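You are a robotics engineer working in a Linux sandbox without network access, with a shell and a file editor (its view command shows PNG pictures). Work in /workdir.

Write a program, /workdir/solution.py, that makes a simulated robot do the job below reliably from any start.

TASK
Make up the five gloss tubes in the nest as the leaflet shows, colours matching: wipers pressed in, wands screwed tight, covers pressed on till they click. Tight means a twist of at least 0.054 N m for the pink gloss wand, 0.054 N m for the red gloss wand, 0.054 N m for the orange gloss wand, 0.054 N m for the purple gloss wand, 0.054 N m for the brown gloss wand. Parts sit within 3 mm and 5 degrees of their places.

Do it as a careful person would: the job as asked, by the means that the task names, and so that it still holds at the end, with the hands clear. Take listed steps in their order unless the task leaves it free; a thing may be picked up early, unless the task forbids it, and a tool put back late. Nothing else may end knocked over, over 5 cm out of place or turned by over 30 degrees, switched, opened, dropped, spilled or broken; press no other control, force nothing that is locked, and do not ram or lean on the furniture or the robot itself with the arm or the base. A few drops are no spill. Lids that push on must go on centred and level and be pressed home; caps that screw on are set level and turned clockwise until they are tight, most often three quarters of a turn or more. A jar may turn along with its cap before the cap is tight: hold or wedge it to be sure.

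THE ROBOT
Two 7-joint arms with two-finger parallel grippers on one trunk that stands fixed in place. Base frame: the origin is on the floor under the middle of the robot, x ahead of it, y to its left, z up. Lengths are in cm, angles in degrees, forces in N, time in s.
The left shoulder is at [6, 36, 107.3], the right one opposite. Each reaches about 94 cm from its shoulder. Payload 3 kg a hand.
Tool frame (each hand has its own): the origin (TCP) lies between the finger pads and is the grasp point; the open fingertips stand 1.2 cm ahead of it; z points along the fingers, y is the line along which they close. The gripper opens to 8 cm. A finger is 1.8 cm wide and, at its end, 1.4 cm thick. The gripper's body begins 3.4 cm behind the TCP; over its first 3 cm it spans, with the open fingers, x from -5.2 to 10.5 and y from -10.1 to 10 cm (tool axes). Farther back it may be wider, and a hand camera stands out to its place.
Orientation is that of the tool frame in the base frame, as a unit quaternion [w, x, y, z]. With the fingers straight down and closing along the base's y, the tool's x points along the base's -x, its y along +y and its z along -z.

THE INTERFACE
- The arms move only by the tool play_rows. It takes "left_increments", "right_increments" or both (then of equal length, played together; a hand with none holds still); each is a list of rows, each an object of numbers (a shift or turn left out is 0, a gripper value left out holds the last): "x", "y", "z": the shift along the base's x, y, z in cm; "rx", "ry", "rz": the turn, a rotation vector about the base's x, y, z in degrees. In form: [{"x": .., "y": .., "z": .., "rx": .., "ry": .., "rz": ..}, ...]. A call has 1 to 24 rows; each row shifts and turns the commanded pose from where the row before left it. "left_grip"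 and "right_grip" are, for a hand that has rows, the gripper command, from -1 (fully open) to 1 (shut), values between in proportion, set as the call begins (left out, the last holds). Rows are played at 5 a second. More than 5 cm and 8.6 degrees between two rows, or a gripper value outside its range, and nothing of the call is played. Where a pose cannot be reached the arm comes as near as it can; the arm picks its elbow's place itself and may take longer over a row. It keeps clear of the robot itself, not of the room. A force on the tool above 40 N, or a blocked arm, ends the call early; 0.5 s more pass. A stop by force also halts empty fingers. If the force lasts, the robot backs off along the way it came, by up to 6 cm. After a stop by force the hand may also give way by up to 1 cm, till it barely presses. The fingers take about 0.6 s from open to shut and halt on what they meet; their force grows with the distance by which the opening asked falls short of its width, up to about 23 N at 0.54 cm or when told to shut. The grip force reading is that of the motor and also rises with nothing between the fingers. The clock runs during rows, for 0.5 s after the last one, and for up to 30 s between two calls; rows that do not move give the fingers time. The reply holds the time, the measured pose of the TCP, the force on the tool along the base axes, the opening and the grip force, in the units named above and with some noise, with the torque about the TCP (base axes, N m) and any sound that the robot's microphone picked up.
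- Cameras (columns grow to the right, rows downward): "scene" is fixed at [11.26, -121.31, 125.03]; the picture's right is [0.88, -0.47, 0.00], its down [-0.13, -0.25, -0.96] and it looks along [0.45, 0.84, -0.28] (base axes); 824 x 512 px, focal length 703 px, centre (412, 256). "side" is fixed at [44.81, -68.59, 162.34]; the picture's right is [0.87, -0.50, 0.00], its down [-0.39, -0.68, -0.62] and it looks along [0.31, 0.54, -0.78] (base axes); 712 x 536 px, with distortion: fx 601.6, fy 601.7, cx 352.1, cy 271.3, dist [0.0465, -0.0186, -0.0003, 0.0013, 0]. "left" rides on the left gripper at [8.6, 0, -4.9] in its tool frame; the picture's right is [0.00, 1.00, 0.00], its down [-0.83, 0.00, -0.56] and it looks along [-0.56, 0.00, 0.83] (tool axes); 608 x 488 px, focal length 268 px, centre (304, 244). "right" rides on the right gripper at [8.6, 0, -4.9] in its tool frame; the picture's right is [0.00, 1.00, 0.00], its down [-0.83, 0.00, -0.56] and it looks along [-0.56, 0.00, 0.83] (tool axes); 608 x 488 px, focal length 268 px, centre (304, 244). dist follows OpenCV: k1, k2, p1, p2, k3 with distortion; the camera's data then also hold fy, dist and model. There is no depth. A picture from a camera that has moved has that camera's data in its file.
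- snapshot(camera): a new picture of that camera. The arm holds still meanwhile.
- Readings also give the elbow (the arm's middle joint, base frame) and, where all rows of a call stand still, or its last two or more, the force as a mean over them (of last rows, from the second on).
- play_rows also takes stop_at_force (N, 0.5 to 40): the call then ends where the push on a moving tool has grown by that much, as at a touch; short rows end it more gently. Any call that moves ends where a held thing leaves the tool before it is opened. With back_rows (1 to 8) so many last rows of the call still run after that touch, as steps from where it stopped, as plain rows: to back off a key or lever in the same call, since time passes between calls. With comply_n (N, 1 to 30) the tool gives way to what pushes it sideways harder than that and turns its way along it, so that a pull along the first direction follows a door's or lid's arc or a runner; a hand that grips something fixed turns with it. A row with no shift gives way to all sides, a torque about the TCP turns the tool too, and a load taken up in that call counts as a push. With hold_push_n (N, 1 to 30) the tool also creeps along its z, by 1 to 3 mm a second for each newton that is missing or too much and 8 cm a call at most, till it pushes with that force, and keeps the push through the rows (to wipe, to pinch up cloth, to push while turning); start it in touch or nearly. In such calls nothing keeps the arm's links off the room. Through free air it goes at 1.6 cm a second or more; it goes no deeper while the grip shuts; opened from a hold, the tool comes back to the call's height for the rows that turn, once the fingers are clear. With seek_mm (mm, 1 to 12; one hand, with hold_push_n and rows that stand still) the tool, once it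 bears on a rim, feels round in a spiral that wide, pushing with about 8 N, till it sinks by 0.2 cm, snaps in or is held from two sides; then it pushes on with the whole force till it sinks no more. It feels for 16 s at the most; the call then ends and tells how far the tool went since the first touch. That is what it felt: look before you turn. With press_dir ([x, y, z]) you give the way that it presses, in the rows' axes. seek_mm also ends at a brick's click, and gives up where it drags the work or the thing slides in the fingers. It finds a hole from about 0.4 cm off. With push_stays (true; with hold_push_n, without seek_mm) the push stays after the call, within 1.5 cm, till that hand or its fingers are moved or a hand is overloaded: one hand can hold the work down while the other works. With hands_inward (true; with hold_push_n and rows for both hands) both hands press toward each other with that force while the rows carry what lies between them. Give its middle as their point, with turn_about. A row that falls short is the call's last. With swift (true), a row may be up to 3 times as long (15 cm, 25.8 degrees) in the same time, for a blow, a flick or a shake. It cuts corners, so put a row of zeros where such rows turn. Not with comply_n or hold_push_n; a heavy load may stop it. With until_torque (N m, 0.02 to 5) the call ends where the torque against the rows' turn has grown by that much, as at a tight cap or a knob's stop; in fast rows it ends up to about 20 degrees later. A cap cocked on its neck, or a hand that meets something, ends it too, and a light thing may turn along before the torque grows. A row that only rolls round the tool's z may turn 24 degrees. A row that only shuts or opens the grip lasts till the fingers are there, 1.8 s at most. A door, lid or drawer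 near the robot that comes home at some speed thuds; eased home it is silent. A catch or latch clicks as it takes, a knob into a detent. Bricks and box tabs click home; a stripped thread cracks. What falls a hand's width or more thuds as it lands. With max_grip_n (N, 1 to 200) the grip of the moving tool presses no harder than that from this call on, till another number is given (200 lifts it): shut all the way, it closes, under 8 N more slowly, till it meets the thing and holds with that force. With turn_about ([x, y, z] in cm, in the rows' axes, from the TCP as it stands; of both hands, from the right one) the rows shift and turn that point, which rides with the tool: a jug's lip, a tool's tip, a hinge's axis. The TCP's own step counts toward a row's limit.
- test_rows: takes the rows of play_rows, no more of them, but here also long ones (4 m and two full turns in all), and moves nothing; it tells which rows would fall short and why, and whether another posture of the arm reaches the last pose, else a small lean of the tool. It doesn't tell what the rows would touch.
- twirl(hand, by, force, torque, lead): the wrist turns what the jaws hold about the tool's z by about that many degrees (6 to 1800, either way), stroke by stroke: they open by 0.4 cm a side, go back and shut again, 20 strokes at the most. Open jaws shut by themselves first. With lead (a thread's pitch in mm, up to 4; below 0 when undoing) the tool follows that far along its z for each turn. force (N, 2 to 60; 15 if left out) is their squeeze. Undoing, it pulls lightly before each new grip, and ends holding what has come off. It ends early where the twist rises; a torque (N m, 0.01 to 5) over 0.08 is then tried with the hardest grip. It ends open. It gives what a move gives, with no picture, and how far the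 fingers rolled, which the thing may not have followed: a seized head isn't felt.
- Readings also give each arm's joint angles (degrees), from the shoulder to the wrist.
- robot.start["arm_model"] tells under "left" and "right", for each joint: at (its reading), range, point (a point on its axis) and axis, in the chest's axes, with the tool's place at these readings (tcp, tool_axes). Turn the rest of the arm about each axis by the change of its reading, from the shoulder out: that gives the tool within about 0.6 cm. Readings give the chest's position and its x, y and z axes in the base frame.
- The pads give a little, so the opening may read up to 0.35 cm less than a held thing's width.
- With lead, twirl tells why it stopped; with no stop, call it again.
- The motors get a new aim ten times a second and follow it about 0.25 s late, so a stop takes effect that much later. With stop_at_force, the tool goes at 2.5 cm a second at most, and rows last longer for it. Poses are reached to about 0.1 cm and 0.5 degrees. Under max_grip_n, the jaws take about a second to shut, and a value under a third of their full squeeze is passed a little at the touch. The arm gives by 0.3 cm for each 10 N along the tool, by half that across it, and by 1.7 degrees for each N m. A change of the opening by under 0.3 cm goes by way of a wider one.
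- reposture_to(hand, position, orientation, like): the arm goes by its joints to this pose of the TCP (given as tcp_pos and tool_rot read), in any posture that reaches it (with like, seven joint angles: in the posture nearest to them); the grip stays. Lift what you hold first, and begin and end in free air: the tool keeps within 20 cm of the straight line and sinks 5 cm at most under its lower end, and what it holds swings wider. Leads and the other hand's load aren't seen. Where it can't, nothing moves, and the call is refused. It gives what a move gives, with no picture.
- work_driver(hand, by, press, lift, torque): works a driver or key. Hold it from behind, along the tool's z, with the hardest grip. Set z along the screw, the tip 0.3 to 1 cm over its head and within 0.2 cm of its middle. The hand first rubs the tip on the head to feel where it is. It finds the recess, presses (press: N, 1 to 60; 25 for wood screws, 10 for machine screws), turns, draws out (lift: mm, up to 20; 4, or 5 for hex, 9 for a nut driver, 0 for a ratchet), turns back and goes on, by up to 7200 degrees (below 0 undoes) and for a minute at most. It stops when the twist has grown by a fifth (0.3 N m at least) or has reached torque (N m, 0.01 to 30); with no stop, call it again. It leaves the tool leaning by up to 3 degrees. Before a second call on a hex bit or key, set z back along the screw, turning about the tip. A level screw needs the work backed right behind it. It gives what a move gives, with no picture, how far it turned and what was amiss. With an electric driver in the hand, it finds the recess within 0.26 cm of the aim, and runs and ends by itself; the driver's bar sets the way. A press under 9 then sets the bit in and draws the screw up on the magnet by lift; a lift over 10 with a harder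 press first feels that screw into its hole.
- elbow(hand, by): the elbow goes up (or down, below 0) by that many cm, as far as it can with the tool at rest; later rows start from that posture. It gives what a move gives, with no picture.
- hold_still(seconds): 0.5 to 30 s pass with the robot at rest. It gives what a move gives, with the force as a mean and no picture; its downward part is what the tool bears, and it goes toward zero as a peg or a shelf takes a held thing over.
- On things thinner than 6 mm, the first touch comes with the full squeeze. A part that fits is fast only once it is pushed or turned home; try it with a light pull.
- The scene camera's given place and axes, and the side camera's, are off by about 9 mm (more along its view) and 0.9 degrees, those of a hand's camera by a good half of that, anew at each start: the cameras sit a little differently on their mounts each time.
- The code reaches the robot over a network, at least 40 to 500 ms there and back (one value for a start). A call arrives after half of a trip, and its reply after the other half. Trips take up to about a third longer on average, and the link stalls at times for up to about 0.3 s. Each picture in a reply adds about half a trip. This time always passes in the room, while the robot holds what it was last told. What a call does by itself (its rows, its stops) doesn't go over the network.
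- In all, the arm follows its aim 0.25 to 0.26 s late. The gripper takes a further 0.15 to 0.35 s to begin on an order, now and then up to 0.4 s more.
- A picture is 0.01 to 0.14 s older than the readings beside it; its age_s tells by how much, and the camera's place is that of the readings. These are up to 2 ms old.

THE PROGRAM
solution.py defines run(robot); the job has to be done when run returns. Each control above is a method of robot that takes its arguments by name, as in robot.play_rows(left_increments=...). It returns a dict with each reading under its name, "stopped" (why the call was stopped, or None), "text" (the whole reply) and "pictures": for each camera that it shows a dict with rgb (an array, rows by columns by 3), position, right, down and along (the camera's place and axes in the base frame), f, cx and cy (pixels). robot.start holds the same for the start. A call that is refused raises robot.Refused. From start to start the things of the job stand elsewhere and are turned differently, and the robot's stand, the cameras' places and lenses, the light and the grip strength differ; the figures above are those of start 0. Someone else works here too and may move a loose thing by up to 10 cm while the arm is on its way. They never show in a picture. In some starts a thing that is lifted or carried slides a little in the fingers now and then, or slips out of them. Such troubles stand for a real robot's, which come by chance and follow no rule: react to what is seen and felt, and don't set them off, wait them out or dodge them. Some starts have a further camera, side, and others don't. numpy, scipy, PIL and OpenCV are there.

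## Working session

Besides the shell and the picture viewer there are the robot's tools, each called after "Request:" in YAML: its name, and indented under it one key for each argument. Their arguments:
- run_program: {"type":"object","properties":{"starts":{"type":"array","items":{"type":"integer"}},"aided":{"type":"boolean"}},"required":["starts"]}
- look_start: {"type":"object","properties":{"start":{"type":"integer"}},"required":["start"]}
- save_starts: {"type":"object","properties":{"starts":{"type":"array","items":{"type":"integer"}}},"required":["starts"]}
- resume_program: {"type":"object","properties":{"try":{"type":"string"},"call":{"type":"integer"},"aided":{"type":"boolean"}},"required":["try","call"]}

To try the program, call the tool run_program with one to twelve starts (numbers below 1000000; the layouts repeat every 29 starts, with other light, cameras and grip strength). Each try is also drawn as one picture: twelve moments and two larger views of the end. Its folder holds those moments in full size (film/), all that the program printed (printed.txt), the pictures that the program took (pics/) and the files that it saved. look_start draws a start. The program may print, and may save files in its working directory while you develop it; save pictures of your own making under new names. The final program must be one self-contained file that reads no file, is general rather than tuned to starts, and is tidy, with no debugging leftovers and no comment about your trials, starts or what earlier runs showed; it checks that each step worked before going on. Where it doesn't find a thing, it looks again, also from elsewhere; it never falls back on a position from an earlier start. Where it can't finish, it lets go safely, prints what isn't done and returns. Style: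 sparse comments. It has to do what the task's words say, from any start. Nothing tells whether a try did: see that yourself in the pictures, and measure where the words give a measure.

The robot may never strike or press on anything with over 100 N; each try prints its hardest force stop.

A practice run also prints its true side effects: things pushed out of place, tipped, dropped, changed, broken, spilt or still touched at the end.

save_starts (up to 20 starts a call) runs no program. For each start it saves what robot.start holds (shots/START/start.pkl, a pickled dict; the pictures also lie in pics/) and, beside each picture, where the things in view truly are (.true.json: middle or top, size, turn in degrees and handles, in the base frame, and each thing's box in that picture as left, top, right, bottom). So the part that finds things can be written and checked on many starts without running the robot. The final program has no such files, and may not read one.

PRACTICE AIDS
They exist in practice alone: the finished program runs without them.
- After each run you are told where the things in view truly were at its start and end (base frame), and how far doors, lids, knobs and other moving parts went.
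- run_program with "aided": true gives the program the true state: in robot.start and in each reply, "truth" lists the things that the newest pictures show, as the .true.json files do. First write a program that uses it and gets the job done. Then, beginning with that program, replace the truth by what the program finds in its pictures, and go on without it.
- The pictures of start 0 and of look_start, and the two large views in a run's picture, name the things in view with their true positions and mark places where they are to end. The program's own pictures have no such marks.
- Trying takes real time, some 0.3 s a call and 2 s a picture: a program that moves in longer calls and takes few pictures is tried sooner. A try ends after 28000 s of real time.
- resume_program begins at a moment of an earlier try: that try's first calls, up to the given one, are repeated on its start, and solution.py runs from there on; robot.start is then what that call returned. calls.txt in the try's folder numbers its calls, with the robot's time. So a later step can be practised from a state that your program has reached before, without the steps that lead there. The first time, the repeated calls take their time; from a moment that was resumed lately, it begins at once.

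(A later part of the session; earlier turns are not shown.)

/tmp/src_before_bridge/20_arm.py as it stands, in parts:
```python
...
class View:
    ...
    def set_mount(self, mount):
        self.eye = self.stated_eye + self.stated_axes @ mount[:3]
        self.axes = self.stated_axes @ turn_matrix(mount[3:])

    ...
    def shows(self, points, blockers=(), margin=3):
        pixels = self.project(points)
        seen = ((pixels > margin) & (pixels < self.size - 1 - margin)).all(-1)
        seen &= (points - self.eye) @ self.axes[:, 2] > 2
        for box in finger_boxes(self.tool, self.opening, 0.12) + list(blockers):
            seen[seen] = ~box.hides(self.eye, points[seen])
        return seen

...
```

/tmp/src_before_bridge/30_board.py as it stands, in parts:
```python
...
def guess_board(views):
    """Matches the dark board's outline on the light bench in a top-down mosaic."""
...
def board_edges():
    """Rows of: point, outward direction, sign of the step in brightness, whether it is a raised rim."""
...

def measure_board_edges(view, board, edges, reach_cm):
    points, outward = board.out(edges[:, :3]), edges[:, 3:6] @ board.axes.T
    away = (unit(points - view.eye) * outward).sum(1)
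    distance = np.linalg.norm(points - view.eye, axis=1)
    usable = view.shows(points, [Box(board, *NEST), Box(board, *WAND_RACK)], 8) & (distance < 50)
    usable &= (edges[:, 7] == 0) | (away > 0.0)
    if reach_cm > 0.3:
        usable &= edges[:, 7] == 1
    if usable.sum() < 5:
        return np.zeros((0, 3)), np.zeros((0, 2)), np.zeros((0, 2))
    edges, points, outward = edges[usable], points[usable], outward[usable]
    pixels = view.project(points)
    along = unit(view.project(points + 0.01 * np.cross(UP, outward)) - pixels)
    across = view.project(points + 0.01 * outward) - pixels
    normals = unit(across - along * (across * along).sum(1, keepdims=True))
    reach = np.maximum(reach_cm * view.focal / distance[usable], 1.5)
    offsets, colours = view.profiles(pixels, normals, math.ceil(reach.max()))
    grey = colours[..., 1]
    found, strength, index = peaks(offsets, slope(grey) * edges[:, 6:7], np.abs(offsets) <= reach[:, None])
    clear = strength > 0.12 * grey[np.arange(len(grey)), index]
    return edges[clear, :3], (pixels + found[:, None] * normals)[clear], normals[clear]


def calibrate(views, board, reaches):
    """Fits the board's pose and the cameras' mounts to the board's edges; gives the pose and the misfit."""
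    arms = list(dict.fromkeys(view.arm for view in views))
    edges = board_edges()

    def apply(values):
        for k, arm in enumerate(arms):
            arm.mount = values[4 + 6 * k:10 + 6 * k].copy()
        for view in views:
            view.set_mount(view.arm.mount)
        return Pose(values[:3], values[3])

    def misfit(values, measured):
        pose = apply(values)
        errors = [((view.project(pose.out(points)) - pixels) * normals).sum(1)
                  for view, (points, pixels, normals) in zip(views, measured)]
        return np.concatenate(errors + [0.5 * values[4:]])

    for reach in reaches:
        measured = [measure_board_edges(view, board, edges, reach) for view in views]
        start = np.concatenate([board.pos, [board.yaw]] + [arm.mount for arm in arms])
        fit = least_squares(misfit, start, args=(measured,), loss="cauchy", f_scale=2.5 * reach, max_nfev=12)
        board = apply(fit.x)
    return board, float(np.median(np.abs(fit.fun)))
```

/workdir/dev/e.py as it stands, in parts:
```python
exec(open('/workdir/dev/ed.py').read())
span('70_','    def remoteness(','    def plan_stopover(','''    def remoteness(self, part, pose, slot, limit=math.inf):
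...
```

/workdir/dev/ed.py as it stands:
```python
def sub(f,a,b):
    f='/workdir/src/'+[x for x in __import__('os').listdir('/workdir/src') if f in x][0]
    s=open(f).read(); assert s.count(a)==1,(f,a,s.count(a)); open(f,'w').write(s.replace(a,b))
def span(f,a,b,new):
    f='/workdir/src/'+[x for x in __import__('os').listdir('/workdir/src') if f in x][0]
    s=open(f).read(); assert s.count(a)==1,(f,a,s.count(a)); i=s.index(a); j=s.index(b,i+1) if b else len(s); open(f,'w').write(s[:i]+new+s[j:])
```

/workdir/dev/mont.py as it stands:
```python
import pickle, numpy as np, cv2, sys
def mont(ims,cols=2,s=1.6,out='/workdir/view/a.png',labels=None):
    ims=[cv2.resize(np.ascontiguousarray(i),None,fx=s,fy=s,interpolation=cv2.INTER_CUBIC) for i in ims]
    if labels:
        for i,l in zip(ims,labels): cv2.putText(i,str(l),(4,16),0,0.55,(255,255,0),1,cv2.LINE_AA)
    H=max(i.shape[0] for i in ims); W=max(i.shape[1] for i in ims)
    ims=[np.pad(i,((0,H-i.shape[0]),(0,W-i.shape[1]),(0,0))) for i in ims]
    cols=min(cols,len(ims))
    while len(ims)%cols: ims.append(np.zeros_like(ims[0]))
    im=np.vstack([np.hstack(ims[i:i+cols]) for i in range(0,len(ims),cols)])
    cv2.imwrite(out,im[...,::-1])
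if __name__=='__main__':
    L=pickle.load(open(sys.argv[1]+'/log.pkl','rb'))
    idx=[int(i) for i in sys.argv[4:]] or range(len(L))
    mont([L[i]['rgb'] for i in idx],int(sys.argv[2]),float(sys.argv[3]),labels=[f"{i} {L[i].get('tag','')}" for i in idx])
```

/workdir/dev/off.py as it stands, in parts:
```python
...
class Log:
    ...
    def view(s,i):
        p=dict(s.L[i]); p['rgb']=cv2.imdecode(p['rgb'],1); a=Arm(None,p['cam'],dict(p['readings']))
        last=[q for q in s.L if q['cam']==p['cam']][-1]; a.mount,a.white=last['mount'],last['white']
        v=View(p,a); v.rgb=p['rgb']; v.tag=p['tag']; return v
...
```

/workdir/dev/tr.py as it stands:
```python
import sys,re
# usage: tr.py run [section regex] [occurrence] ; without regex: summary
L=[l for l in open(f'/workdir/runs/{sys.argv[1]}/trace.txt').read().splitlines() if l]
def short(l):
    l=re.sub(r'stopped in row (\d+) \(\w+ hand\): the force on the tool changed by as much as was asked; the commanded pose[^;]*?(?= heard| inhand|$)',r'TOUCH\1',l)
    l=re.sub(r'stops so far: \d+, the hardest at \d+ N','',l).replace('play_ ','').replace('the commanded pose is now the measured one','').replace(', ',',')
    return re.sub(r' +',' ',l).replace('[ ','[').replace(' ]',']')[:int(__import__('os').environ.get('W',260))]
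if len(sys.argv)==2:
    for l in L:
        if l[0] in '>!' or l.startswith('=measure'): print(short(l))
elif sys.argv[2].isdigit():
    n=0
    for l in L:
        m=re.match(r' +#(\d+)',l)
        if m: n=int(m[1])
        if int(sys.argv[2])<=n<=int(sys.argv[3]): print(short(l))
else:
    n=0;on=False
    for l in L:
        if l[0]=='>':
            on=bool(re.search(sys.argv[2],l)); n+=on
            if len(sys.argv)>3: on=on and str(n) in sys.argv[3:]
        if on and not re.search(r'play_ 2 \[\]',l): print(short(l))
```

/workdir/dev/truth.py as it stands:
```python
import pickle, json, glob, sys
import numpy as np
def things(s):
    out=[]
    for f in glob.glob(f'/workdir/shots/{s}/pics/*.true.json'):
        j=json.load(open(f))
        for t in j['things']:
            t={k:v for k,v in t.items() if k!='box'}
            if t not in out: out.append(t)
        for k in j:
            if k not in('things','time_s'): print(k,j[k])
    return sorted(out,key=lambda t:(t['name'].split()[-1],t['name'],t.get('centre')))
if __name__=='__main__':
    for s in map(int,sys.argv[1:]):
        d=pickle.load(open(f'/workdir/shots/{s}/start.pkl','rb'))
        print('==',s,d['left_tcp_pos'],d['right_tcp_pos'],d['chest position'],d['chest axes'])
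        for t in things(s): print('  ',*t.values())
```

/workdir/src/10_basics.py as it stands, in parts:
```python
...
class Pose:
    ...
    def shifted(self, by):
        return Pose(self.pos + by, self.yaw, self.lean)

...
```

```bash
cd /workdir && df -h . | tail -1; cat > dev/t_guess.py <<'E'
exec(open('/workdir/dev/off.py').read())
import os
for d in sorted(glob.glob('/workdir/runs/0[23]*')):
    r=os.path.basename(d)
    if not os.path.exists(d+'/log.pkl') or r<sys.argv[1] or r>sys.argv[2]: continue
    try:
        g=Log(r)
        if not g.L[0]['tag'].startswith('find_board'): continue
        n=[i for i,p in enumerate(g.L) if not p['mount'].any()]
        V=[g.view(i) for i in n]
    except Exception as e: print(r,'x',e); continue
    for v in V: v.set_mount(np.zeros(6))
    t=Pose(*g.L[-1]['board'])
    a,b=guess_board(V[:2]),guess_board(V)
    f=lambda p: p and (np.r_[p.pos-t.pos,p.yaw-t.yaw]).round(1)
    print(r,len(V),t.pos.round(1),round(t.yaw,1),f(a),f(b),flush=True)
E
(python3 dev/t_guess.py 025 028z > /tmp/g1 &  python3 dev/t_guess.py 029 031z > /tmp/g2; wait); cat /tmp/g1 /tmp/g2
```

```text
/dev/vda        252G  9.3G   72G  12% /
028_start11 18 [70.5 -1.  75.9] -0.0 [-0.5 -0.   0.1  0. ] [-0.  -0.5  0.1  0. ]
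028_start12 18 [55.5 -1.  75.9] 0.0 [ 0.5 -0.5  0.1 -0. ] [-0.  -0.   0.1 -0. ]
028_start14 18 [65.5 -1.  75.9] 0.0 [-0.5 -0.5  0.1 -0. ] [-0.5  0.   0.1 -0. ]
028_start16 18 [55.5  4.  75.9] -0.0 [-0.  -0.   0.1  0. ] [-0.  -0.   0.1  0. ]
028_start17 18 [ 55.5 -11.   75.9] 0.1 [-0.5 -0.   0.1 -0.1] [-0.   0.5  0.1 -0.1]
028_start19 18 [55.5 -1.  75.9] -0.0 [-1.   0.5  0.1  0. ] [-0.5  0.   0.1  0. ]
028_start27 18 [60.5  4.  75.9] -0.0 [0.  0.  0.1 0. ] [0.  0.  0.1 0. ]
028_start42 18 [50.5 -6.  75.9] -0.0 [ 0.5 -0.   0.1  0. ] [-0.   0.5  0.1  0. ]
028_start5 18 [ 50.5 -15.9  75.8] 0.0 [-0.5  0.4  0.2 -0. ] [-0.5 -0.1  0.2 -0. ]
028_start54 18 [ 55.5 -11.   75.8] 0.1 [-0.5  0.   0.2 -0.1] [ 0.   0.   0.2 -0.1]
029_start11 18 [70.5 -1.  75.9] -0.1 [-0.5 -0.   0.1  0.1] [-0.  -0.5  0.1  0.1]
029_start12 18 [55.5 -1.  75.9] -0.0 [ 0.5 -0.5  0.1  0. ] [-0.  -0.   0.1  0. ]
029_start16 18 [55.5  4.  75.9] -0.0 [-0.  -0.   0.1  0. ] [-0.  -0.   0.1  0. ]
030_start41 18 [55.5 -1.  75.8] -0.0 [1.  0.  0.2 0. ] [-0.   0.   0.2  0. ]
030_start48 18 [55.5 -1.  75.9] 0.0 [ 0.  -1.   0.1 -0. ] [ 0.   0.   0.1 -0. ]
030_start60 18 [70.5 -0.9 75.9] -0.0 [-0.5 -0.1  0.1  0. ] [-0.  -0.1  0.1  0. ]
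030_start61 18 [60.5 -6.  75.9] 0.0 [-0.   1.   0.1 -0. ] [-0.  -0.   0.1 -0. ]
030_start62 18 [60.6 -6.  75.9] -0.0 [-0.1  0.   0.1  0. ] [-0.1  0.   0.1  0. ]
030_start64 18 [50.5 -6.  75.9] 0.0 [ 0.5  0.   0.1 -0. ] [-0.   0.   0.1 -0. ]
030_start65 18 [ 50.5 -16.   75.8] 0.0 [ 0.5  1.   0.2 -0. ] [-0.   0.5  0.2 -0. ]
030_start66 18 [ 60.5 -16.   75.9] 0.1 [-0.  -0.   0.1 -0.1] [-0.  -0.   0.1 -0.1]
030_start68 18 [60.6  4.  75.9] -0.1 [-0.6 -0.5  0.1  0.1] [-0.1 -0.5  0.1  0.1]
030_start84 18 [ 55.4 -16.   75.9] 0.1 [ 0.6 -0.   0.1 -0.1] [ 0.1 -0.   0.1 -0.1]
030_start87 18 [ 70.5 -11.   75.9] 0.0 [-1.  -0.   0.1 -0. ] [-0.5 -0.   0.1 -0. ]
030_start88 18 [60.5 -6.  75.9] 0.0 [ 0.  -0.5  0.1 -0. ] [ 0.  -0.   0.1 -0. ]
031_start102 18 [ 65.5 -11.   75.9] 0.1 [-0.5 -0.5  0.1 -0.1] [-0.  -0.5  0.1 -0.1]
031_start105 18 [ 59.1 -10.8  75.5] -0.9 [ 0.4 -0.2  0.5  0.9] [-3.6 -0.2  0.5  0.9]
031_start107 18 [ 65.5 -16.   75.8] 0.1 [-1.  -0.   0.2 -0.1] [-0.5 -0.   0.2 -0.1]
031_start108 18 [60.5  4.  75.9] 0.0 [-0.5  0.   0.1 -0. ] [ 0.   0.   0.1 -0. ]
031_start109 18 [60.5 -1.  75.9] 0.0 [ 0.5  0.5  0.1 -0. ] [ 0.   0.   0.1 -0. ]
031_start110 18 [65.5 -1.  75.9] -0.0 [ 0.  -0.   0.1  0. ] [ 0.  -0.   0.1  0. ]
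031_start116 18 [ 70.5 -10.9  75.9] 0.0 [-0.  -0.1  0.1 -0. ] [-0.  -0.1  0.1 -0. ]
031_start96 18 [50.4  4.  75.9] 0.0 [ 2.1  1.   0.1 -0. ] [ 0.6  0.5  0.1 -0. ]
```

```bash
cd /workdir && cat > dev/t_guess2.py <<'E'
exec(open('/workdir/dev/off.py').read())
for r in sys.argv[1:]:
    g=Log(r); V=[g.view(i) for i in range(18)]
    arms={}
    for v in V: v.arm=arms.setdefault(v.arm.name,v.arm)
    def zero():
        for v in V: v.arm.mount=np.zeros(6); v.set_mount(np.zeros(6))
    zero(); b0=guess_board(V)
    for sh in ((0,0,0),(4,0,0),(-4,0,0),(0,5,0),(2,0,0),(0,0,2)):
        zero()
        b,m=calibrate(V[2:],b0.shifted(sh),(3, 2, 1.2, 0.6, 0.25, 0.12, 0.08))
        n=sum(len(measure_board_edges(v,b,board_edges(),.08)[0]) for v in V[2:])
        print(r,sh,b.pos,round(b.yaw,1),round(m,3),n,flush=True)
E
(python3 dev/t_guess2.py 031_start105 031_start96 > /tmp/g1 &  python3 dev/t_guess2.py 030_start60 030_start65 > /tmp/g2; wait); cat /tmp/g1 /tmp/g2; cat src/70_job.py
```

```text
031_start105 (0, 0, 0) [ 55.54 -10.99  75.89] 0.1 0.176 1900
031_start105 (4, 0, 0) [ 59.11 -10.82  75.46] -0.9 0.226 407
031_start105 (-4, 0, 0) [ 52.33 -10.85  84.41] 0.1 0.358 361
031_start105 (0, 5, 0) [55.53 -5.97 75.87] 0.1 0.18 1278
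031_start105 (2, 0, 0) [ 55.54 -10.99  75.89] 0.1 0.176 1900
031_start105 (0, 0, 2) [ 55.54 -10.99  75.89] 0.1 0.176 1900
031_start96 (0, 0, 0) [50.42  4.04 75.88] 0.0 0.187 1931
031_start96 (4, 0, 0) [52.51  4.05 74.81] 0.1 0.25 471
031_start96 (-4, 0, 0) [45.79  4.45 87.49] 0.2 0.311 440
031_start96 (0, 5, 0) [51.33  9.6  77.27] 0.1 0.501 516
031_start96 (2, 0, 0) [50.42  4.04 75.88] 0.0 0.188 1931
031_start96 (0, 0, 2) [50.42  4.04 75.88] 0.0 0.188 1931
030_start60 (0, 0, 0) [70.53 -0.95 75.88] -0.0 0.192 1900
030_start60 (4, 0, 0) [73.19 -0.74 71.37] 0.1 0.168 730
030_start60 (-4, 0, 0) [64.91 -0.28 83.21] -0.0 0.267 298
030_start60 (0, 5, 0) [70.52  4.06 75.98] -0.1 0.186 1234
030_start60 (2, 0, 0) [70.53 -0.95 75.88] -0.0 0.192 1900
030_start60 (0, 0, 2) [70.53 -0.95 75.88] -0.0 0.192 1900
030_start65 (0, 0, 0) [ 50.55 -15.96  75.83] 0.0 0.167 1922
030_start65 (4, 0, 0) [ 53.29 -15.74  74.21] -1.7 0.515 460
030_start65 (-4, 0, 0) [ 45.25 -15.85  86.01] -0.8 0.249 328
030_start65 (0, 5, 0) [ 50.54 -10.96  75.85] 0.0 0.181 1278
030_start65 (2, 0, 0) [ 50.55 -15.96  75.83] 0.0 0.167 1923
030_start65 (0, 0, 2) [ 50.55 -15.96  75.83] 0.0 0.168 1922


# ---------------------------------------------------------------- the job

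NUDGES = [(0, 0)] * 3 + [(0.1, 0), (-0.1, 0), (0, 0.1), (0, -0.1), (0.22, 0), (-0.22, 0), (0.36, 0), (-0.36, 0)]
TIGHT_NM = 0.054
SKEWS = (0, 20, -20, 40, -40, 60, -60, 90)
TRIES = 4
EASY, STAGE = 3, 50  # the cost of a grasp in the open, and of one more grasp
CLEAR = 0.15  # a place to put a part down is planned this far above the board
GIVE = 0.07  # how far the hand backs off after a touch


class Job(Cell):
    def spares(self, kind, slot):
        colour = "white" if kind is WIPER else list(COLOURS)[slot]
        return [part for part in self.others() if part.kind is kind and part.colour == colour and part.slot is None]

    def plan(self, part, target, slot=None, source=None, skew=0):
        """The best single grasp; with a skew, the jaws open wider and pinch the part at that angle."""
        taken, target = replace(part, pose=skewed(part.kind, source or part.pose, skew)), skewed(part.kind, target, skew)
        opening = min(breadth(part.kind, skew) + JAW_GAP, WIDEST)
        leaving = functools.partial(way_out, replace(part, pose=source or part.pose), opening=opening,
                                    obstacles=self.obstacles(part), shelter=Box(self.board, *WAND_RACK))
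        arriving = functools.partial(crowding, opening=opening, obstacles=self.obstacles(part, *self.column(slot)))
        plan = best_plan(self.arms, taken, target, opening, lambda tool: leaving(tool)[0], arriving, self.ceiling)
        return plan and replace(plan, skew=skew, way=leaving(plan.tools[0])[1])

    def free_places(self, part, yaw, lean):
        """Poses with this yaw and lean in which the part has room on the board."""
        raised = [box for box in self.obstacles(part) if box.corners()[:, 2].max() > self.board.pos[2] + 0.1]
        turned = part.centred((0, 0, 0), yaw, lean).pose
        turned = turned.raised(CLEAR - turned.out(part.kind.corners)[:, 2].min())
        axis = turned.out(np.linspace(0, part.kind.length, 5)[:, None] * UP)
        for xs, ys in itertools.product(((-11, -9, -7), (10, 12)), ((-4, 0, 4), (-14, -11, -8), (8, 11, 14))):
            spots = self.board.out([(x, y, 0) for x in xs for y in ys])
            room = np.min([box.distance(spots[:, None] + axis) for box in raised], (0, 2))
            if room.max() > 2.2:
                yield turned.shifted(spots[room.argmax()])

    def remoteness(self, part, pose, slot, limit=math.inf):
        """The cost of going on from a pose: by fitting the part, else by standing it up, else by just taking it."""
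        stages = [[self.place(slot, part.kind.seat)], self.free_places(part, pose.yaw, 0), [pose]]
        for stage, targets in enumerate(stages):
            for target in targets if STAGE * stage < limit and (stage, part.kind) != (1, WAND) else ():
                plan = self.plan(part, target, None if stage else slot, pose)
                if plan:
                    return plan.cost + STAGE * stage
        return STAGE * len(stages)

    def plan_stopover(self, part, slot, skew):
        """A way to put the part down where it is a stage nearer to being fitted."""
        kind, lean = part.kind, part.pose.lean
        if skew and not 75 < abs(lean) < 105 or not self.plan(part, part.pose, skew=skew):
            return None
        if skew:
            leans = {lean: lean}  # as it is let go, and as it settles
        elif abs(lean) > 150:
            leans = {abs(lean) - 65: 90}
        elif kind is WIPER:
            leans = {max(abs(lean) - 65, 0): 0, lean: lean}
        else:
            leans = {rest: rest for rest in [0] * (kind is not WAND) + [90] * (abs(lean) > 25 or kind is WAND)}
        best, least = None, self.remoteness(part, part.pose, slot) // STAGE * STAGE
        for let_go, settled in leans.items():
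            for heading in range(0, 360, 45) if let_go else (0,):
                for stop in self.free_places(part, self.board.yaw + heading, let_go):
                    cost = self.remoteness(part, Pose(stop.pos - CLEAR * UP, stop.yaw, settled), slot, least)
                    first = cost < least and self.plan(part, stop, skew=skew)
                    if first and first.cost + cost < least:
                        best, least = first, first.cost + cost
        return best

    def easiest(self, kind, slot):
        """The cost, the part and the plan, if there is one, of filling the slot with one grasp."""
        plans = [(self.plan(part, self.place(slot, kind.seat), slot), part) for part in self.spares(kind, slot)]
        return min(((plan.cost if plan else math.inf, part, plan) for plan, part in plans),
                   key=lambda choice: choice[0], default=(0, None, None))

    def choose(self, kind, slot, skews):
        """A part for the slot, a plan that the arm can follow, and whether that ends in the slot."""
        for _ in range(12):
            _, part, direct = self.easiest(kind, slot)
            if not part:
                raise Setback("it was not found")
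            plan = direct or next(filter(None, (self.plan_stopover(part, slot, skew) for skew in skews)), None)
            if not plan:
                break
            self.make_room(plan.arm)
            beyond = [tool for tool in plan.tools if not self.route(plan.arm, tool)]
            if not beyond:
                return part, plan, bool(direct)
            plan.arm.barred += beyond
        raise Setback("no hand can get at it")

    def measure(self, part, views):
        """Corrects the part's pose from close pictures; tells whether they show it there."""
        blockers = self.blockers(part)
        fit = fit_part(part, views, blockers, freedom_of(part), (min(0.35, part.kind.length / 5), 0.15, 0.08, 0.08))
        seen = likeness(fit, views, blockers) > SEEN and np.linalg.norm(fit.middle - part.middle) < 0.8
        part.pose = fit.pose if seen else None
        return seen

    def pick(self, part, plan):
        arm, kind = plan.arm, part.kind
        views = self.look_over(arm, plan.tools[0].shifted(plan.way), part.middle, plan.opening,
                               all_round=plan.way.any() or not part.pose.plumb)
        if not self.measure(part, views):
            raise Setback("it is no longer where it was")
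        source, part.pose = facing_like(kind, skewed(kind, part.pose, plan.skew), plan.source.yaw), None
        tool = source.carrier(plan.held)
        entry = tool.shifted(plan.way)
        arm.move(entry.at_height(arm.pose.pos[2]))
        stages = [(entry.raised(0.6), 0.5)] + [(entry.raised(0.1), 0.2)] * bool(plan.way.any()) + [(tool, 0.2)]
        if any(arm.feel(goal, 5, step) for goal, step in stages) and np.linalg.norm(arm.pose.pos - tool.pos) > 0.3:
            arm.barred.append(tool)
            arm.move(arm.pose.raised(0.1), entry.at_height(arm.pose.pos[2] + 0.1), step=0.4)
            raise Setback("the fingers met something")
        if kind is WIPER:
            arm.settle(tool.at_height(max(tool.pos[2], arm.aim[2])), plan.held.pos)
        arm.grasp(10 if plan.skew else 200)
        if not kind.width - 0.5 < arm.opening < breadth(kind, plan.skew) + 0.15:
            arm.barred.append(tool)
            arm.jaws(plan.opening + 0.3)
            arm.move(entry.raised(0.1), step=0.4)
            raise Setback("the fingers did not close on it")
        part.pose = source
        arm.load, arm.held = part, Pose(arm.pose.into(source.pos) * (1, 0, 1), 0, source.lean - arm.pose.lean)
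        arm.move(tool.raised(0.2), entry.raised(0.2), entry.raised(1.2), step=0.4)
        arm.move(self.flying(arm, entry), step=1.5)

    def let_go(self, arm):
        part, arm.load = arm.load, None
        part.pose = arm.pose.carrying(arm.held)
        arm.jaws(max(part.kind.width, arm.opening) + JAW_GAP)
        self.rise(arm)

    def carry(self, arm, target):
        """Takes the load over the target, and looks whether it has slid in the fingers."""
        part, tool = arm.load, target.carrier(arm.held)
        if part.kind is WIPER or arm.opening > part.kind.width + 0.5:
            self.hover(arm, tool)
        else:
            arm.held = pose_in_hand(part, arm.held, self.look_over(arm, tool, target.pos))

    def put_down(self, arm, target):
        self.carry(arm, target)
        part, tool = arm.load, target.carrier(arm.held)
        if arm.feel(tool.raised(1.8), 4, 0.4):
            raise Setback("the place to put it down is taken")
        arm.feel(tool.raised(-0.5), 2.5, 0.1)
        self.let_go(arm)
        part.pose = target.raised(-CLEAR)

    def lower(self, arm, tool, kind):
        """Lowers the load through the mouth of its slot; tells whether it went in."""
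        depth = kind.mouth - kind.seat
        over = tool.raised(depth + 0.25)
        if arm.feel(over.raised(0.55), kind.push, 0.5) or arm.feel(over, kind.push, 0.2):
            return False
        arm.settle(over, arm.held.pos)
        stages = [(depth - 0.4, 0.06)] + [(0.4, 0.3)] * (depth > 1) + [(-0.3, 0.1)]
        touched, last = any(arm.feel(tool.raised(height), kind.push, step) for height, step in stages), depth
        while touched and 0.2 < arm.pose.pos[2] - tool.pos[2] < last - 0.1:
            last = arm.pose.pos[2] - tool.pos[2]
            touched = arm.feel(arm.pose.at_height(tool.pos[2] - 0.3), kind.push + 2, 0.15)
        return arm.pose.pos[2] - tool.pos[2] < min(0.4 * depth, 0.8)

    def insert(self, part, slot, plan):
        arm, kind, seat = plan.arm, part.kind, plan.target
        self.carry(arm, seat)
        for nudge in NUDGES:
            tool = Pose(seat.out((*nudge, 0)), seat.yaw).carrier(arm.held)
            if self.lower(arm, tool, kind):
                self.let_go(arm)
                part.pose, part.slot = self.place(slot, kind.seat), slot
                return
            arm.move(arm.pose.at_height(max(arm.pose.pos[2], tool.pos[2] + kind.mouth - kind.seat) + 0.7), step=0.5)
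        raise Setback("it would not go in")

    def bring(self, kind, slot, skews):
        """Sets a part of this kind into the slot, by way of stopovers if one grasp cannot."""
        for _ in range(5):
            part, plan, direct = self.choose(kind, slot, skews)
            self.pick(part, plan)
            for arm in self.arms:
                arm.heard = ""
            if direct:
                self.insert(part, slot, plan)
                return
            self.put_down(plan.arm, plan.target)
            if plan.skew or plan.target.lean % 90:
                part.pose = None
                self.search()
        raise Setback("it could not be stood up")

    def stand_over(self, part, height, opening):
        """Brings an upright hand over a part in the nest; gives the arm and its pose at that height in the slot."""
        obstacles, spot = self.obstacles(*self.column(part.slot)), self.place(part.slot, height).pos
        tools = [(arm, Pose(spot, arm.pose.yaw + turn)) for arm in self.arms for turn in range(0, 360, 30)]

        def cost(arm, tool):
            return arm.strain(tool) + crowding(tool, opening, obstacles) + len(arm.between(arm.pose, tool)) / 10

        for arm, tool in sorted(tools, key=lambda pair: cost(*pair))[:6]:
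            if self.fly(arm, self.flying(arm, tool), opening):
                return arm, tool
        raise Setback("no hand gets over it")

    def press(self, part, force):
        """Presses on the part's top with shut fingers; gives how far it stands proud."""
        arm, tool = self.stand_over(part, part.kind.home + part.kind.length + 1.2, 0.0)
        arm.jaws(0)
        arm.feel(tool.raised(-1.0), force, 0.12)
        proud = arm.pose.pos[2] - tool.pos[2] - GIVE
        self.rise(arm)
        return proud

    def is_tight(self, arm, grip):
        """Turns the cap on a little, and feels whether it resists."""
        slack = arm.twist()
        arm.jaws(0, grip)
        for _ in range(7):
            arm.play([np.array([0, 0, 0, 0, 0, -1.1])] * 2 + STILL)
            tight = arm.twist() - slack > 1.6 * TIGHT_NM
            if tight:
                break
        arm.jaws(WAND.width + JAW_GAP)
        return tight

    def screw(self, part):
        arm, tool = self.stand_over(part, WAND.seat + WAND.grip + 0.5, WAND.width + JAW_GAP)
        if arm.feel(tool.raised(1.0), 5, 0.4) or arm.feel(tool, 5, 0.3):
            raise Setback("the fingers met something")
        for grip in (16, 19, 22, 25):
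            arm.twirl(900)
            tight = self.is_tight(arm, grip)
            if tight:
                break
            arm.move(tool.raised(-0.2))
        self.rise(arm)
        return tight

    def snapped(self):
        return any(word in arm.heard for arm in self.arms for word in ("snap", "click"))

    def fasten(self, part):
        """Screws or presses the part home, and checks its height."""
        kind = part.kind
        if kind is WAND and not self.screw(part):
            raise Setback("it does not get tight")
        for force in (8, 18, 28):
            proud = self.press(part, force)
            if abs(proud) < 0.25 and (kind in (TUBE, WAND) or self.snapped()):
                part.pose, part.fast = self.place(part.slot, kind.home), True
                return
            if abs(proud) > 0.6:
                break
        raise Setback("it does not go home")

    def put_back(self, arm):
        """Frees the hand: its load goes where it came from, or else to a free place."""
        part, now = arm.load, arm.pose.carrying(arm.held)
        for target in [part.pose, *self.free_places(part, now.yaw, now.lean)]:
            if arm.load:
                with suppress(Setback):
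                    self.put_down(arm, target)
        if arm.load:
            raise Setback(f"the {part} could not be put back")
        part.pose = None

    def clear_hands(self):
        for arm in self.arms:
            with suppress(Setback):
                self.rise(arm)
            if arm.load:
                self.put_back(arm)

    def fit_all(self, kind):
        level = KINDS.index(kind)
        awkward_first = sorted(reversed(range(len(POCKETS))), key=lambda slot: -max(self.easiest(kind, slot)[0], EASY))
        for attempt, slot in itertools.product(range(TRIES), awkward_first):
            if sum(part.fast for part in self.column(slot)) == level:
                try:
                    if len(self.column(slot)) == level:
                        self.bring(kind, slot, SKEWS if attempt else SKEWS[:1])
                    self.fasten(self.column(slot)[-1])
                except Setback as setback:
                    print(f"{list(COLOURS)[slot]} {kind.name}: {setback}")
                    self.clear_hands()
                    self.search()

    def inspect(self):
        views = self.survey()
        for part in self.others():
            if part.fast and part.kind in (TUBE, COVER):
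                part.fast = self.shown(part, views)

    def work(self):
        self.identify(self.find_board())
        if not all(part.pose for part in self.parts):
            self.search()
        for kind in KINDS:
            self.fit_all(kind)
        self.inspect()

    def finish(self):
        for arm in self.arms if self.board else ():
            with suppress(Setback):
                if arm.load:
                    arm.feel(arm.pose.at_height(self.board.pos[2]), 3, 0.3)
                    self.let_go(arm)
                self.park(arm)
        undone = [f"{colour} {kind.name}" for slot, colour in enumerate(COLOURS) for kind in KINDS
                  if not any(part.fast and part.kind is kind for part in self.column(slot))]
        print(f"Not done: {', '.join(undone)}." if undone else "All five tubes are made up.")


def run(robot):
    job = Job(robot)
    try:
        job.work()
    except Setback as setback:
        print(f"Stopped: {setback}")
    job.finish()
```

```bash
cd /workdir && python3 - <<'E'
exec(open('/workdir/dev/ed.py').read())
f='src/30_board.py'
sub(f,'''def measure_board_edges(view, board, edges, reach_cm):
''','''def measure_board_edges(view, board, edges, reach_cm):
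    """The edge points that show, their pixels and normals, and how many should show."""
''')
sub(f,"return np.zeros((0, 3)), np.zeros((0, 2)), np.zeros((0, 2))","return np.zeros((0, 3)), np.zeros((0, 2)), np.zeros((0, 2)), 0")
sub(f,"(pixels + found[:, None] * normals)[clear], normals[clear]","(pixels + found[:, None] * normals)[clear], normals[clear], len(clear)")
sub(f,"gives the pose and the misfit.","gives the pose and the share that shows.")
sub(f,"for view, (points, pixels, normals) in zip","for view, (points, pixels, normals, _) in zip")
sub(f,'''        fit = least_squares(misfit, start, args=(measured,), loss="cauchy", f_scale=2.5 * reach, max_nfev=12)
        board = apply(fit.x)
    return board, float(np.median(np.abs(fit.fun)))''','''        board = apply(least_squares(misfit, start, args=(measured,), loss="cauchy", f_scale=2.5 * reach, max_nfev=12).x)
    return board, sum(len(points) for points, *_ in measured) / (1 + sum(expected for *_, expected in measured))''')
E
(python3 dev/t_guess2.py 031_start105 031_start96 > /tmp/g1 &  python3 dev/t_guess2.py 030_start60 030_start65 > /tmp/g2; wait); cat /tmp/g1 /tmp/g2; cat dev/ev.py; for r in 031_start108 031_start109; do echo == $r; cat runs/$r/printed.txt; grep -n -i "above\|too high\|40 N\|hardest at [2-9][0-9]" runs/$r/trace.txt | head -3 | cut -c1-420; done
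```

```text
031_start105 (0, 0, 0) [ 55.54 -10.99  75.89] 0.1 0.176 1900
031_start105 (4, 0, 0) [ 59.11 -10.82  75.46] -0.9 0.226 407
031_start105 (-4, 0, 0) [ 52.33 -10.85  84.41] 0.1 0.358 361
031_start105 (0, 5, 0) [55.53 -5.97 75.87] 0.1 0.18 1278
031_start105 (2, 0, 0) [ 55.54 -10.99  75.89] 0.1 0.176 1900
031_start105 (0, 0, 2) [ 55.54 -10.99  75.89] 0.1 0.176 1900
031_start96 (0, 0, 0) [50.42  4.04 75.88] 0.0 0.187 1931
031_start96 (4, 0, 0) [52.51  4.05 74.81] 0.1 0.25 471
031_start96 (-4, 0, 0) [45.79  4.45 87.49] 0.2 0.311 440
031_start96 (0, 5, 0) [51.33  9.6  77.27] 0.1 0.501 516
031_start96 (2, 0, 0) [50.42  4.04 75.88] 0.0 0.188 1931
031_start96 (0, 0, 2) [50.42  4.04 75.88] 0.0 0.188 1931
030_start60 (0, 0, 0) [70.53 -0.95 75.88] -0.0 0.192 1900
030_start60 (4, 0, 0) [73.19 -0.74 71.37] 0.1 0.168 730
030_start60 (-4, 0, 0) [64.91 -0.28 83.21] -0.0 0.267 298
030_start60 (0, 5, 0) [70.52  4.06 75.98] -0.1 0.186 1234
030_start60 (2, 0, 0) [70.53 -0.95 75.88] -0.0 0.192 1900
030_start60 (0, 0, 2) [70.53 -0.95 75.88] -0.0 0.192 1900
030_start65 (0, 0, 0) [ 50.55 -15.96  75.83] 0.0 0.167 1922
030_start65 (4, 0, 0) [ 53.29 -15.74  74.21] -1.7 0.515 460
030_start65 (-4, 0, 0) [ 45.25 -15.85  86.01] -0.8 0.249 328
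030_start65 (0, 5, 0) [ 50.54 -10.96  75.85] 0.0 0.181 1278
030_start65 (2, 0, 0) [ 50.55 -15.96  75.83] 0.0 0.167 1923
030_start65 (0, 0, 2) [ 50.55 -15.96  75.83] 0.0 0.168 1922
import sys,re,glob,numpy as np
# events: setbacks, true moves, jumps of the in-hand truth, tries per insertion
for d in sorted(glob.glob(f'/workdir/runs/{sys.argv[1]}*')):
    print('==',d.split('/')[-1]); ctx='';prev=None;tries=[]
    for l in open(d+'/trace.txt'):
        l=l.rstrip()
        if not l: continue
        if l[0]=='>':
            ctx=l[1:26]
            if l.startswith('>pick'): prev=None
        if l[0]=='!' and not (ctx.startswith(('screw','press')) and 'MOVED' in l and ' '.join(ctx.split()[1:3]) in l): print('  ',l[:170])
        m=re.search(r'#(\d+) .*inhand \[(.*?)\] tilt (\d+)',l)
        if m:
            v=np.array(m[2].split(),float)
            if np.abs(v-(0 if prev is None else prev)).max()>.19: print('   inhand',m[1],ctx,prev,v,'tilt',m[3],'TOUCH' if 'stopped' in l else '')
            prev=v
        if l.startswith('=measure') and 'err' in l:
            e=np.array(re.search(r'err \[(.*?)\]',l)[1].split(),float)
            if np.abs(e).max()>.13: print('  ',re.sub(' +',' ',l)[:170])
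        if 'heard' in l and 'heard: snap' not in l: print('   SOUND',ctx,l[:12],l[l.index('heard'):][:60])
== 031_start108
brown wiper: dropped on purpose
purple wiper: dropped on purpose
purple wiper: the fingers did not close on it
purple wiper: no hand can get at it
purple wiper: no hand can get at it
brown wand: dropped on purpose
red wand: dropped on purpose
brown cover: the fingers did not close on it
pink cover: dropped on purpose
pink cover: no hand can get at it
pink cover: no hand can get at it
pink cover: no hand can get at it
Not done: pink cover, purple wiper, purple wand, purple cover.
fast 34414 cpu 114
506:   #551 t821.0 r play_ 6 [200] [ 50.61 -26.95  77.85] -87.6 35.7 F[0.9, 0.1, 0.3] T0.01 o0.0 stops so far: 1, the hardest at 40 N stopped in row 4 (right hand): the force on the tool passed its limit at 40 N (the readings are from after the stop); the commanded pose is now the measured one 
507:   #552 t823.3 r play_ 6 [200, 0.375] [ 50.6  -26.96  77.83] -87.6 35.7 F[-0.3, -0.2, 0.6] T0.07 o2.5 stops so far: 1, the hardest at 40 N 
508:   #553 t824.7 r play_ 4 [] [ 50.54 -26.79  77.47] -87.1 35.7 F[0.3, -0.4, -0.5] T0.02 o2.5 stops so far: 1, the hardest at 40 N 
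== 031_start109
purple wiper: dropped on purpose
pink wiper: dropped on purpose
pink wiper: it would not go in
pink wiper: the fingers did not close on it
pink wiper: it would not go in
brown wand: dropped on purpose
orange cover: dropped on purpose
Not done: pink wiper, pink wand, pink cover.
fast 14444 cpu 195
819:   #933 t1472.5 l play_ 24 [2.5] [49.2   6.72 77.14] -135.0 -0.0 F[1.0, -0.9, 0.4] T0.01 o1.14 stops so far: 1, the hardest at 40 N stopped in row 24 (left hand): the force on the tool passed its limit at 40 N (the readings are from after the stop); the commanded pose is now the measured one inhand [ 0.08 -0.06  0.51] tilt 89
820:   #934 t1474.7 l play_ 6 [200, 0.44999999999999996] [49.2   6.72 77.14] -135.0 -0.0 F[0.6, -0.4, -0.5] T0.01 o2.2 stops so far: 1, the hardest at 40 N 
821:   #935 t1477.1 l play_ 9 [] [49.12  6.76 86.66] -135.0 0.1 F[-0.7, 0.2, 0.0] T0.02 o2.2 stops so far: 1, the hardest at 40 N Traceback (most recent call last):
  File "<stdin>", line 3, in <module>
  File "<string>", line 2, in sub
IndexError: list index out of range
```

```bash
cd /workdir && cat dev/ed.py; W=330 python3 dev/tr.py 031_start108 536 556; echo; W=330 python3 dev/tr.py 031_start109 900 936
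```

```text
def sub(f,a,b):
    f='/workdir/src/'+[x for x in __import__('os').listdir('/workdir/src') if f in x][0]
    s=open(f).read(); assert s.count(a)==1,(f,a,s.count(a)); open(f,'w').write(s.replace(a,b))
def span(f,a,b,new):
    f='/workdir/src/'+[x for x in __import__('os').listdir('/workdir/src') if f in x][0]
    s=open(f).read(); assert s.count(a)==1,(f,a,s.count(a)); i=s.index(a); j=s.index(b,i+1) if b else len(s); open(f,'w').write(s[:i]+new+s[j:])
 #536 pic 83
 #538 t804.0 r 6 [0.44999999999999996] [58.24 -28.82 86.88] -83.4 36.0 F[-0.2,0.0,-0.3] T0.02 o2.19 
 #539 pic 84
 #541 t806.5 r 8 [0.44999999999999996] [43.83 -30.56 86.93] -83.4 36.0 F[0.7,-0.1,0.3] T-0.04 o2.19 
 #542 pic 85
 #544 t808.5 r 6 [0.44999999999999996] [50.49 -26.82 86.81] -83.4 36.0 F[-0.1,0.5,0.3] T0.0 o2.19 
 #545 pic 86
=measure white wiper True agree 0.60 at [50.45 -25.38 76.34] 272.8 80.8 moved [0.05 -0.01 -0.] -3.7 
 #546 t809.8 r 3 [] [50.41 -26.82 86.8] -87.2 36.1 F[0.2,-0.5,0.7] T-0.02 o2.19 
 #547 t814.2 r 19 [5] [50.49 -26.71 78.08] -87.1 35.6 F[0.1,0.5,-0.2] T0.01 o2.19 
 #548 t815.8 r 5 [5] [50.37 -26.75 77.49] -87.1 35.6 F[-0.2,-0.2,-0.8] T0.03 o2.19 
 #549 t817.2 r 4 [] [50.56 -26.68 77.44] -87.1 35.6 F[-0.5,-0.6,-0.9] T-0.03 o2.19 
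 #550 t819.7 r 6 [7,1.0] [50.54 -26.81 77.57] -87.2 35.5 F[-0.9,-2.9,3.6] T-0.02 o1.49 
 #551 t821.0 r 6 [200] [50.61 -26.95 77.85] -87.6 35.7 F[0.9,0.1,0.3] T0.01 o0.0 stopped in row 4 (right hand): the force on the tool passed its limit at 40 N (the readings are from after the stop); 
 #552 t823.3 r 6 [200,0.375] [50.6 -26.96 77.83] -87.6 35.7 F[-0.3,-0.2,0.6] T0.07 o2.5 
 #553 t824.7 r 4 [] [50.54 -26.79 77.47] -87.1 35.7 F[0.3,-0.4,-0.5] T0.02 o2.5 
!pick white wiper: the fingers did not close on it
 #554 t825.9 l 3 [] [37.88 50.22 109.75] -20.3 -0.2 F[0.1,-0.5,-0.1] T0.02 o0.0 
 #555 t828.2 r 9 [] [50.51 -26.85 86.89] -87.1 35.7 F[-0.2,0.2,-0.2] T-0.01 o2.5 
>search 
>survey 

 #901 t1401.7 r 10 [0.25] [59.59 -5.1 92.92] 179.9 21.8 F[-0.3,-1.0,-0.1] T-0.02 o3.04 
 #902 pic 165
>identify 
= white wiper [-11.6 8.33 0.49] 333 81
>plan_stopover white wiper 0 0 
 #904 t1426.7 r 24 [] [37.98 -50.11 110.47] 20.1 0.2 F[-0.3,0.0,-0.4] T0.01 o3.04 
 #905 t1427.5 r 1 [] [37.98 -50.1 110.46] 20.2 0.2 F[-0.3,0.0,-0.6] T0.02 o3.04 
>pick white wiper left skew 0 cost 2.2 from [49.83 6.83 77.34] 333 0 to [49.07 6.59 77.48] 225 0
 #909 t1432.0 l 18 [0.44999999999999996] [56.03 3.68 86.49] -27.3 0.1 F[0.4,0.2,-0.3] T0.01 o2.15 
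 #910 pic 166
 #912 t1434.3 l 7 [0.44999999999999996] [49.91 6.83 92.6] -27.4 -0.1 F[-0.1,-0.1,-0.3] T0.03 o2.15 
 #913 pic 167
 #915 t1437.0 l 9 [0.44999999999999996] [59.41 -4.68 86.72] -27.4 0.0 F[0.1,0.5,-0.7] T-0.01 o2.15 
 #916 pic 168
 #918 t1439.2 l 7 [0.44999999999999996] [65.01 5.61 86.71] -27.5 -0.1 F[0.6,0.0,0.7] T0.02 o2.15 
 #919 pic 169
 #921 t1441.7 l 8 [0.44999999999999996] [49.67 6.9 86.66] -27.5 -0.1 F[0.2,-0.5,-0.4] T0.02 o2.15 
 #922 pic 170
=measure white wiper True agree 0.81 at [48.95 7.35 76.37] 324.2 81.0 moved [0.06 0.02 -0.] -8.3 
 #923 t1443.3 l 4 [] [49.73 6.77 86.69] -36.1 0.1 F[-0.3,-0.1,0.7] T0.02 o2.15 
 #924 t1447.8 l 19 [5] [49.77 6.72 77.96] -36.1 0.1 F[-0.4,-0.4,0.0] T-0.04 o2.15 
 #925 t1449.3 l 5 [5] [49.78 6.73 77.39] -36.1 0.1 F[0.6,-0.4,0.3] T-0.02 o2.15 
 #926 t1452.6 l 6 [7,1.0] [49.8 6.84 77.41] -35.6 0.1 F[0.7,-0.3,0.2] T-0.01 o1.19 
 #927 t1454.4 l 6 [200] [49.8 6.84 77.41] -35.6 0.1 F[-0.4,0.1,-0.2] T0.01 o1.15 
 #928 t1456.4 l 7 [] [49.85 6.73 78.51] -35.6 0.1 F[-0.2,-0.6,-0.8] T0.02 o1.14 inhand [0.12 -0.01 0.54] tilt 89
 #929 t1458.6 l 8 [] [49.84 6.78 86.86] -35.6 0.1 F[-0.5,0.2,-0.6] T0.0 o1.14 inhand [0.15 -0.04 0.49] tilt 89
>put_down 
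 #931 t1462.7 l 17 [] [49.17 6.63 86.93] -134.7 0.1 F[-0.2,-0.4,-0.2] T0.07 o1.14 inhand [0.14 -0.1 0.52] tilt 89
 #932 t1467.3 l 20 [4] [49.24 6.7 79.3] -134.6 0.1 F[-0.1,0.8,0.2] T-0.04 o1.14 inhand [0.16 -0.03 0.55] tilt 89
 #933 t1472.5 l 24 [2.5] [49.2 6.72 77.14] -135.0 -0.0 F[1.0,-0.9,0.4] T0.01 o1.14 stopped in row 24 (left hand): the force on the tool passed its limit at 40 N (the readings are from after the stop); inhand [0.08 -0.06 0.51] tilt 89
 #934 t1474.7 l 6 [200,0.44999999999999996] [49.2 6.72 77.14] -135.0 -0.0 F[0.6,-0.4,-0.5] T0.01 o2.2 
 #935 t1477.1 l 9 [] [49.12 6.76 86.66] -135.0 0.1 F[-0.7,0.2,0.0] T0.02 o2.2 
>search 
>survey 
```

```bash
cd /workdir && python3 - <<'E'
exec(open('/workdir/dev/ed.py').read())
f='30_board'
sub(f,'''def measure_board_edges(view, board, edges, reach_cm):
''','''def measure_board_edges(view, board, edges, reach_cm):
    """The edge points that show, their pixels and normals, and how many should show."""
''')
sub(f,"return np.zeros((0, 3)), np.zeros((0, 2)), np.zeros((0, 2))","return np.zeros((0, 3)), np.zeros((0, 2)), np.zeros((0, 2)), 0")
sub(f,"(pixels + found[:, None] * normals)[clear], normals[clear]","(pixels + found[:, None] * normals)[clear], normals[clear], len(clear)")
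sub(f,"gives the pose and the misfit.","gives the pose and the share that shows.")
sub(f,"for view, (points, pixels, normals) in zip","for view, (points, pixels, normals, _) in zip")
sub(f,'''        fit = least_squares(misfit, start, args=(measured,), loss="cauchy", f_scale=2.5 * reach, max_nfev=12)
        board = apply(fit.x)
    return board, float(np.median(np.abs(fit.fun)))''','''        board = apply(least_squares(misfit, start, args=(measured,), loss="cauchy", f_scale=2.5 * reach, max_nfev=12).x)
    return board, sum(len(points) for points, *_ in measured) / (1 + sum(expected for *_, expected in measured))''')
E
(python3 dev/t_guess2.py 031_start105 031_start96 > /tmp/g1 &  python3 dev/t_guess2.py 030_start60 030_start65 > /tmp/g2; wait); cat /tmp/g1 /tmp/g2
cat > dev/t_guess3.py <<'E'
exec(open('/workdir/dev/off.py').read())
import os
for d in sorted(glob.glob('/workdir/runs/'+sys.argv[1]+'*')):
    r=os.path.basename(d)
    g=Log(r); V=[g.view(i) for i in range(18)]
    arms={}
    for v in V: v.arm=arms.setdefault(v.arm.name,v.arm)
    for v in V: v.arm.mount=np.zeros(6); v.set_mount(np.zeros(6))
    b,m=calibrate(V[2:],guess_board(V),(3, 2, 1.2, 0.6, 0.25, 0.12, 0.08))
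    print(r[4:],round(m,3),end='; ',flush=True)
E
(python3 dev/t_guess3.py 030 > /tmp/g1 &  python3 dev/t_guess3.py 028 > /tmp/g2; wait); cat /tmp/g1 /tmp/g2
```

```text
031_start105 (0, 0, 0) [ 55.54 -10.99  75.89] 0.1 0.911 1900
031_start105 (4, 0, 0) [ 59.11 -10.82  75.46] -0.9 0.199 407
031_start105 (-4, 0, 0) [ 52.33 -10.85  84.41] 0.1 0.179 361
031_start105 (0, 5, 0) [55.53 -5.97 75.87] 0.1 0.618 1278
031_start105 (2, 0, 0) [ 55.54 -10.99  75.89] 0.1 0.911 1900
031_start105 (0, 0, 2) [ 55.54 -10.99  75.89] 0.1 0.911 1900
031_start96 (0, 0, 0) [50.42  4.04 75.88] 0.0 0.916 1931
031_start96 (4, 0, 0) [52.51  4.05 74.81] 0.1 0.233 471
031_start96 (-4, 0, 0) [45.79  4.45 87.49] 0.2 0.212 440
031_start96 (0, 5, 0) [51.33  9.6  77.27] 0.1 0.265 516
031_start96 (2, 0, 0) [50.42  4.04 75.88] 0.0 0.916 1931
031_start96 (0, 0, 2) [50.42  4.04 75.88] 0.0 0.916 1931
030_start60 (0, 0, 0) [70.53 -0.95 75.88] -0.0 0.924 1900
030_start60 (4, 0, 0) [73.19 -0.74 71.37] 0.1 0.328 730
030_start60 (-4, 0, 0) [64.91 -0.28 83.21] -0.0 0.139 298
030_start60 (0, 5, 0) [70.52  4.06 75.98] -0.1 0.597 1234
030_start60 (2, 0, 0) [70.53 -0.95 75.88] -0.0 0.924 1900
030_start60 (0, 0, 2) [70.53 -0.95 75.88] -0.0 0.924 1900
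030_start65 (0, 0, 0) [ 50.55 -15.96  75.83] 0.0 0.943 1922
030_start65 (4, 0, 0) [ 53.29 -15.74  74.21] -1.7 0.233 460
030_start65 (-4, 0, 0) [ 45.25 -15.85  86.01] -0.8 0.159 328
030_start65 (0, 5, 0) [ 50.54 -10.96  75.85] 0.0 0.617 1278
030_start65 (2, 0, 0) [ 50.55 -15.96  75.83] 0.0 0.943 1923
030_start65 (0, 0, 2) [ 50.55 -15.96  75.83] 0.0 0.943 1922
start41 0.962; start48 0.946; start60 0.924; start61 0.937; start62 0.925; start64 0.92; start65 0.943; start66 0.949; start68 0.932; start84 0.943; start87 0.939; start88 0.933; start11 0.934; start12 0.952; start14 0.934; start16 0.937; start17 0.932; start19 0.945; start27 0.907; start42 0.917; start5 0.934; start54 0.918; Traceback (most recent call last):
  File "/workdir/dev/t_guess3.py", line 5, in <module>
    g=Log(r); V=[g.view(i) for i in range(18)]
  File "<string>", line 45, in __init__
FileNotFoundError: [Errno 2] No such file or directory: '/workdir/runs/028_start55/log.pkl'
```

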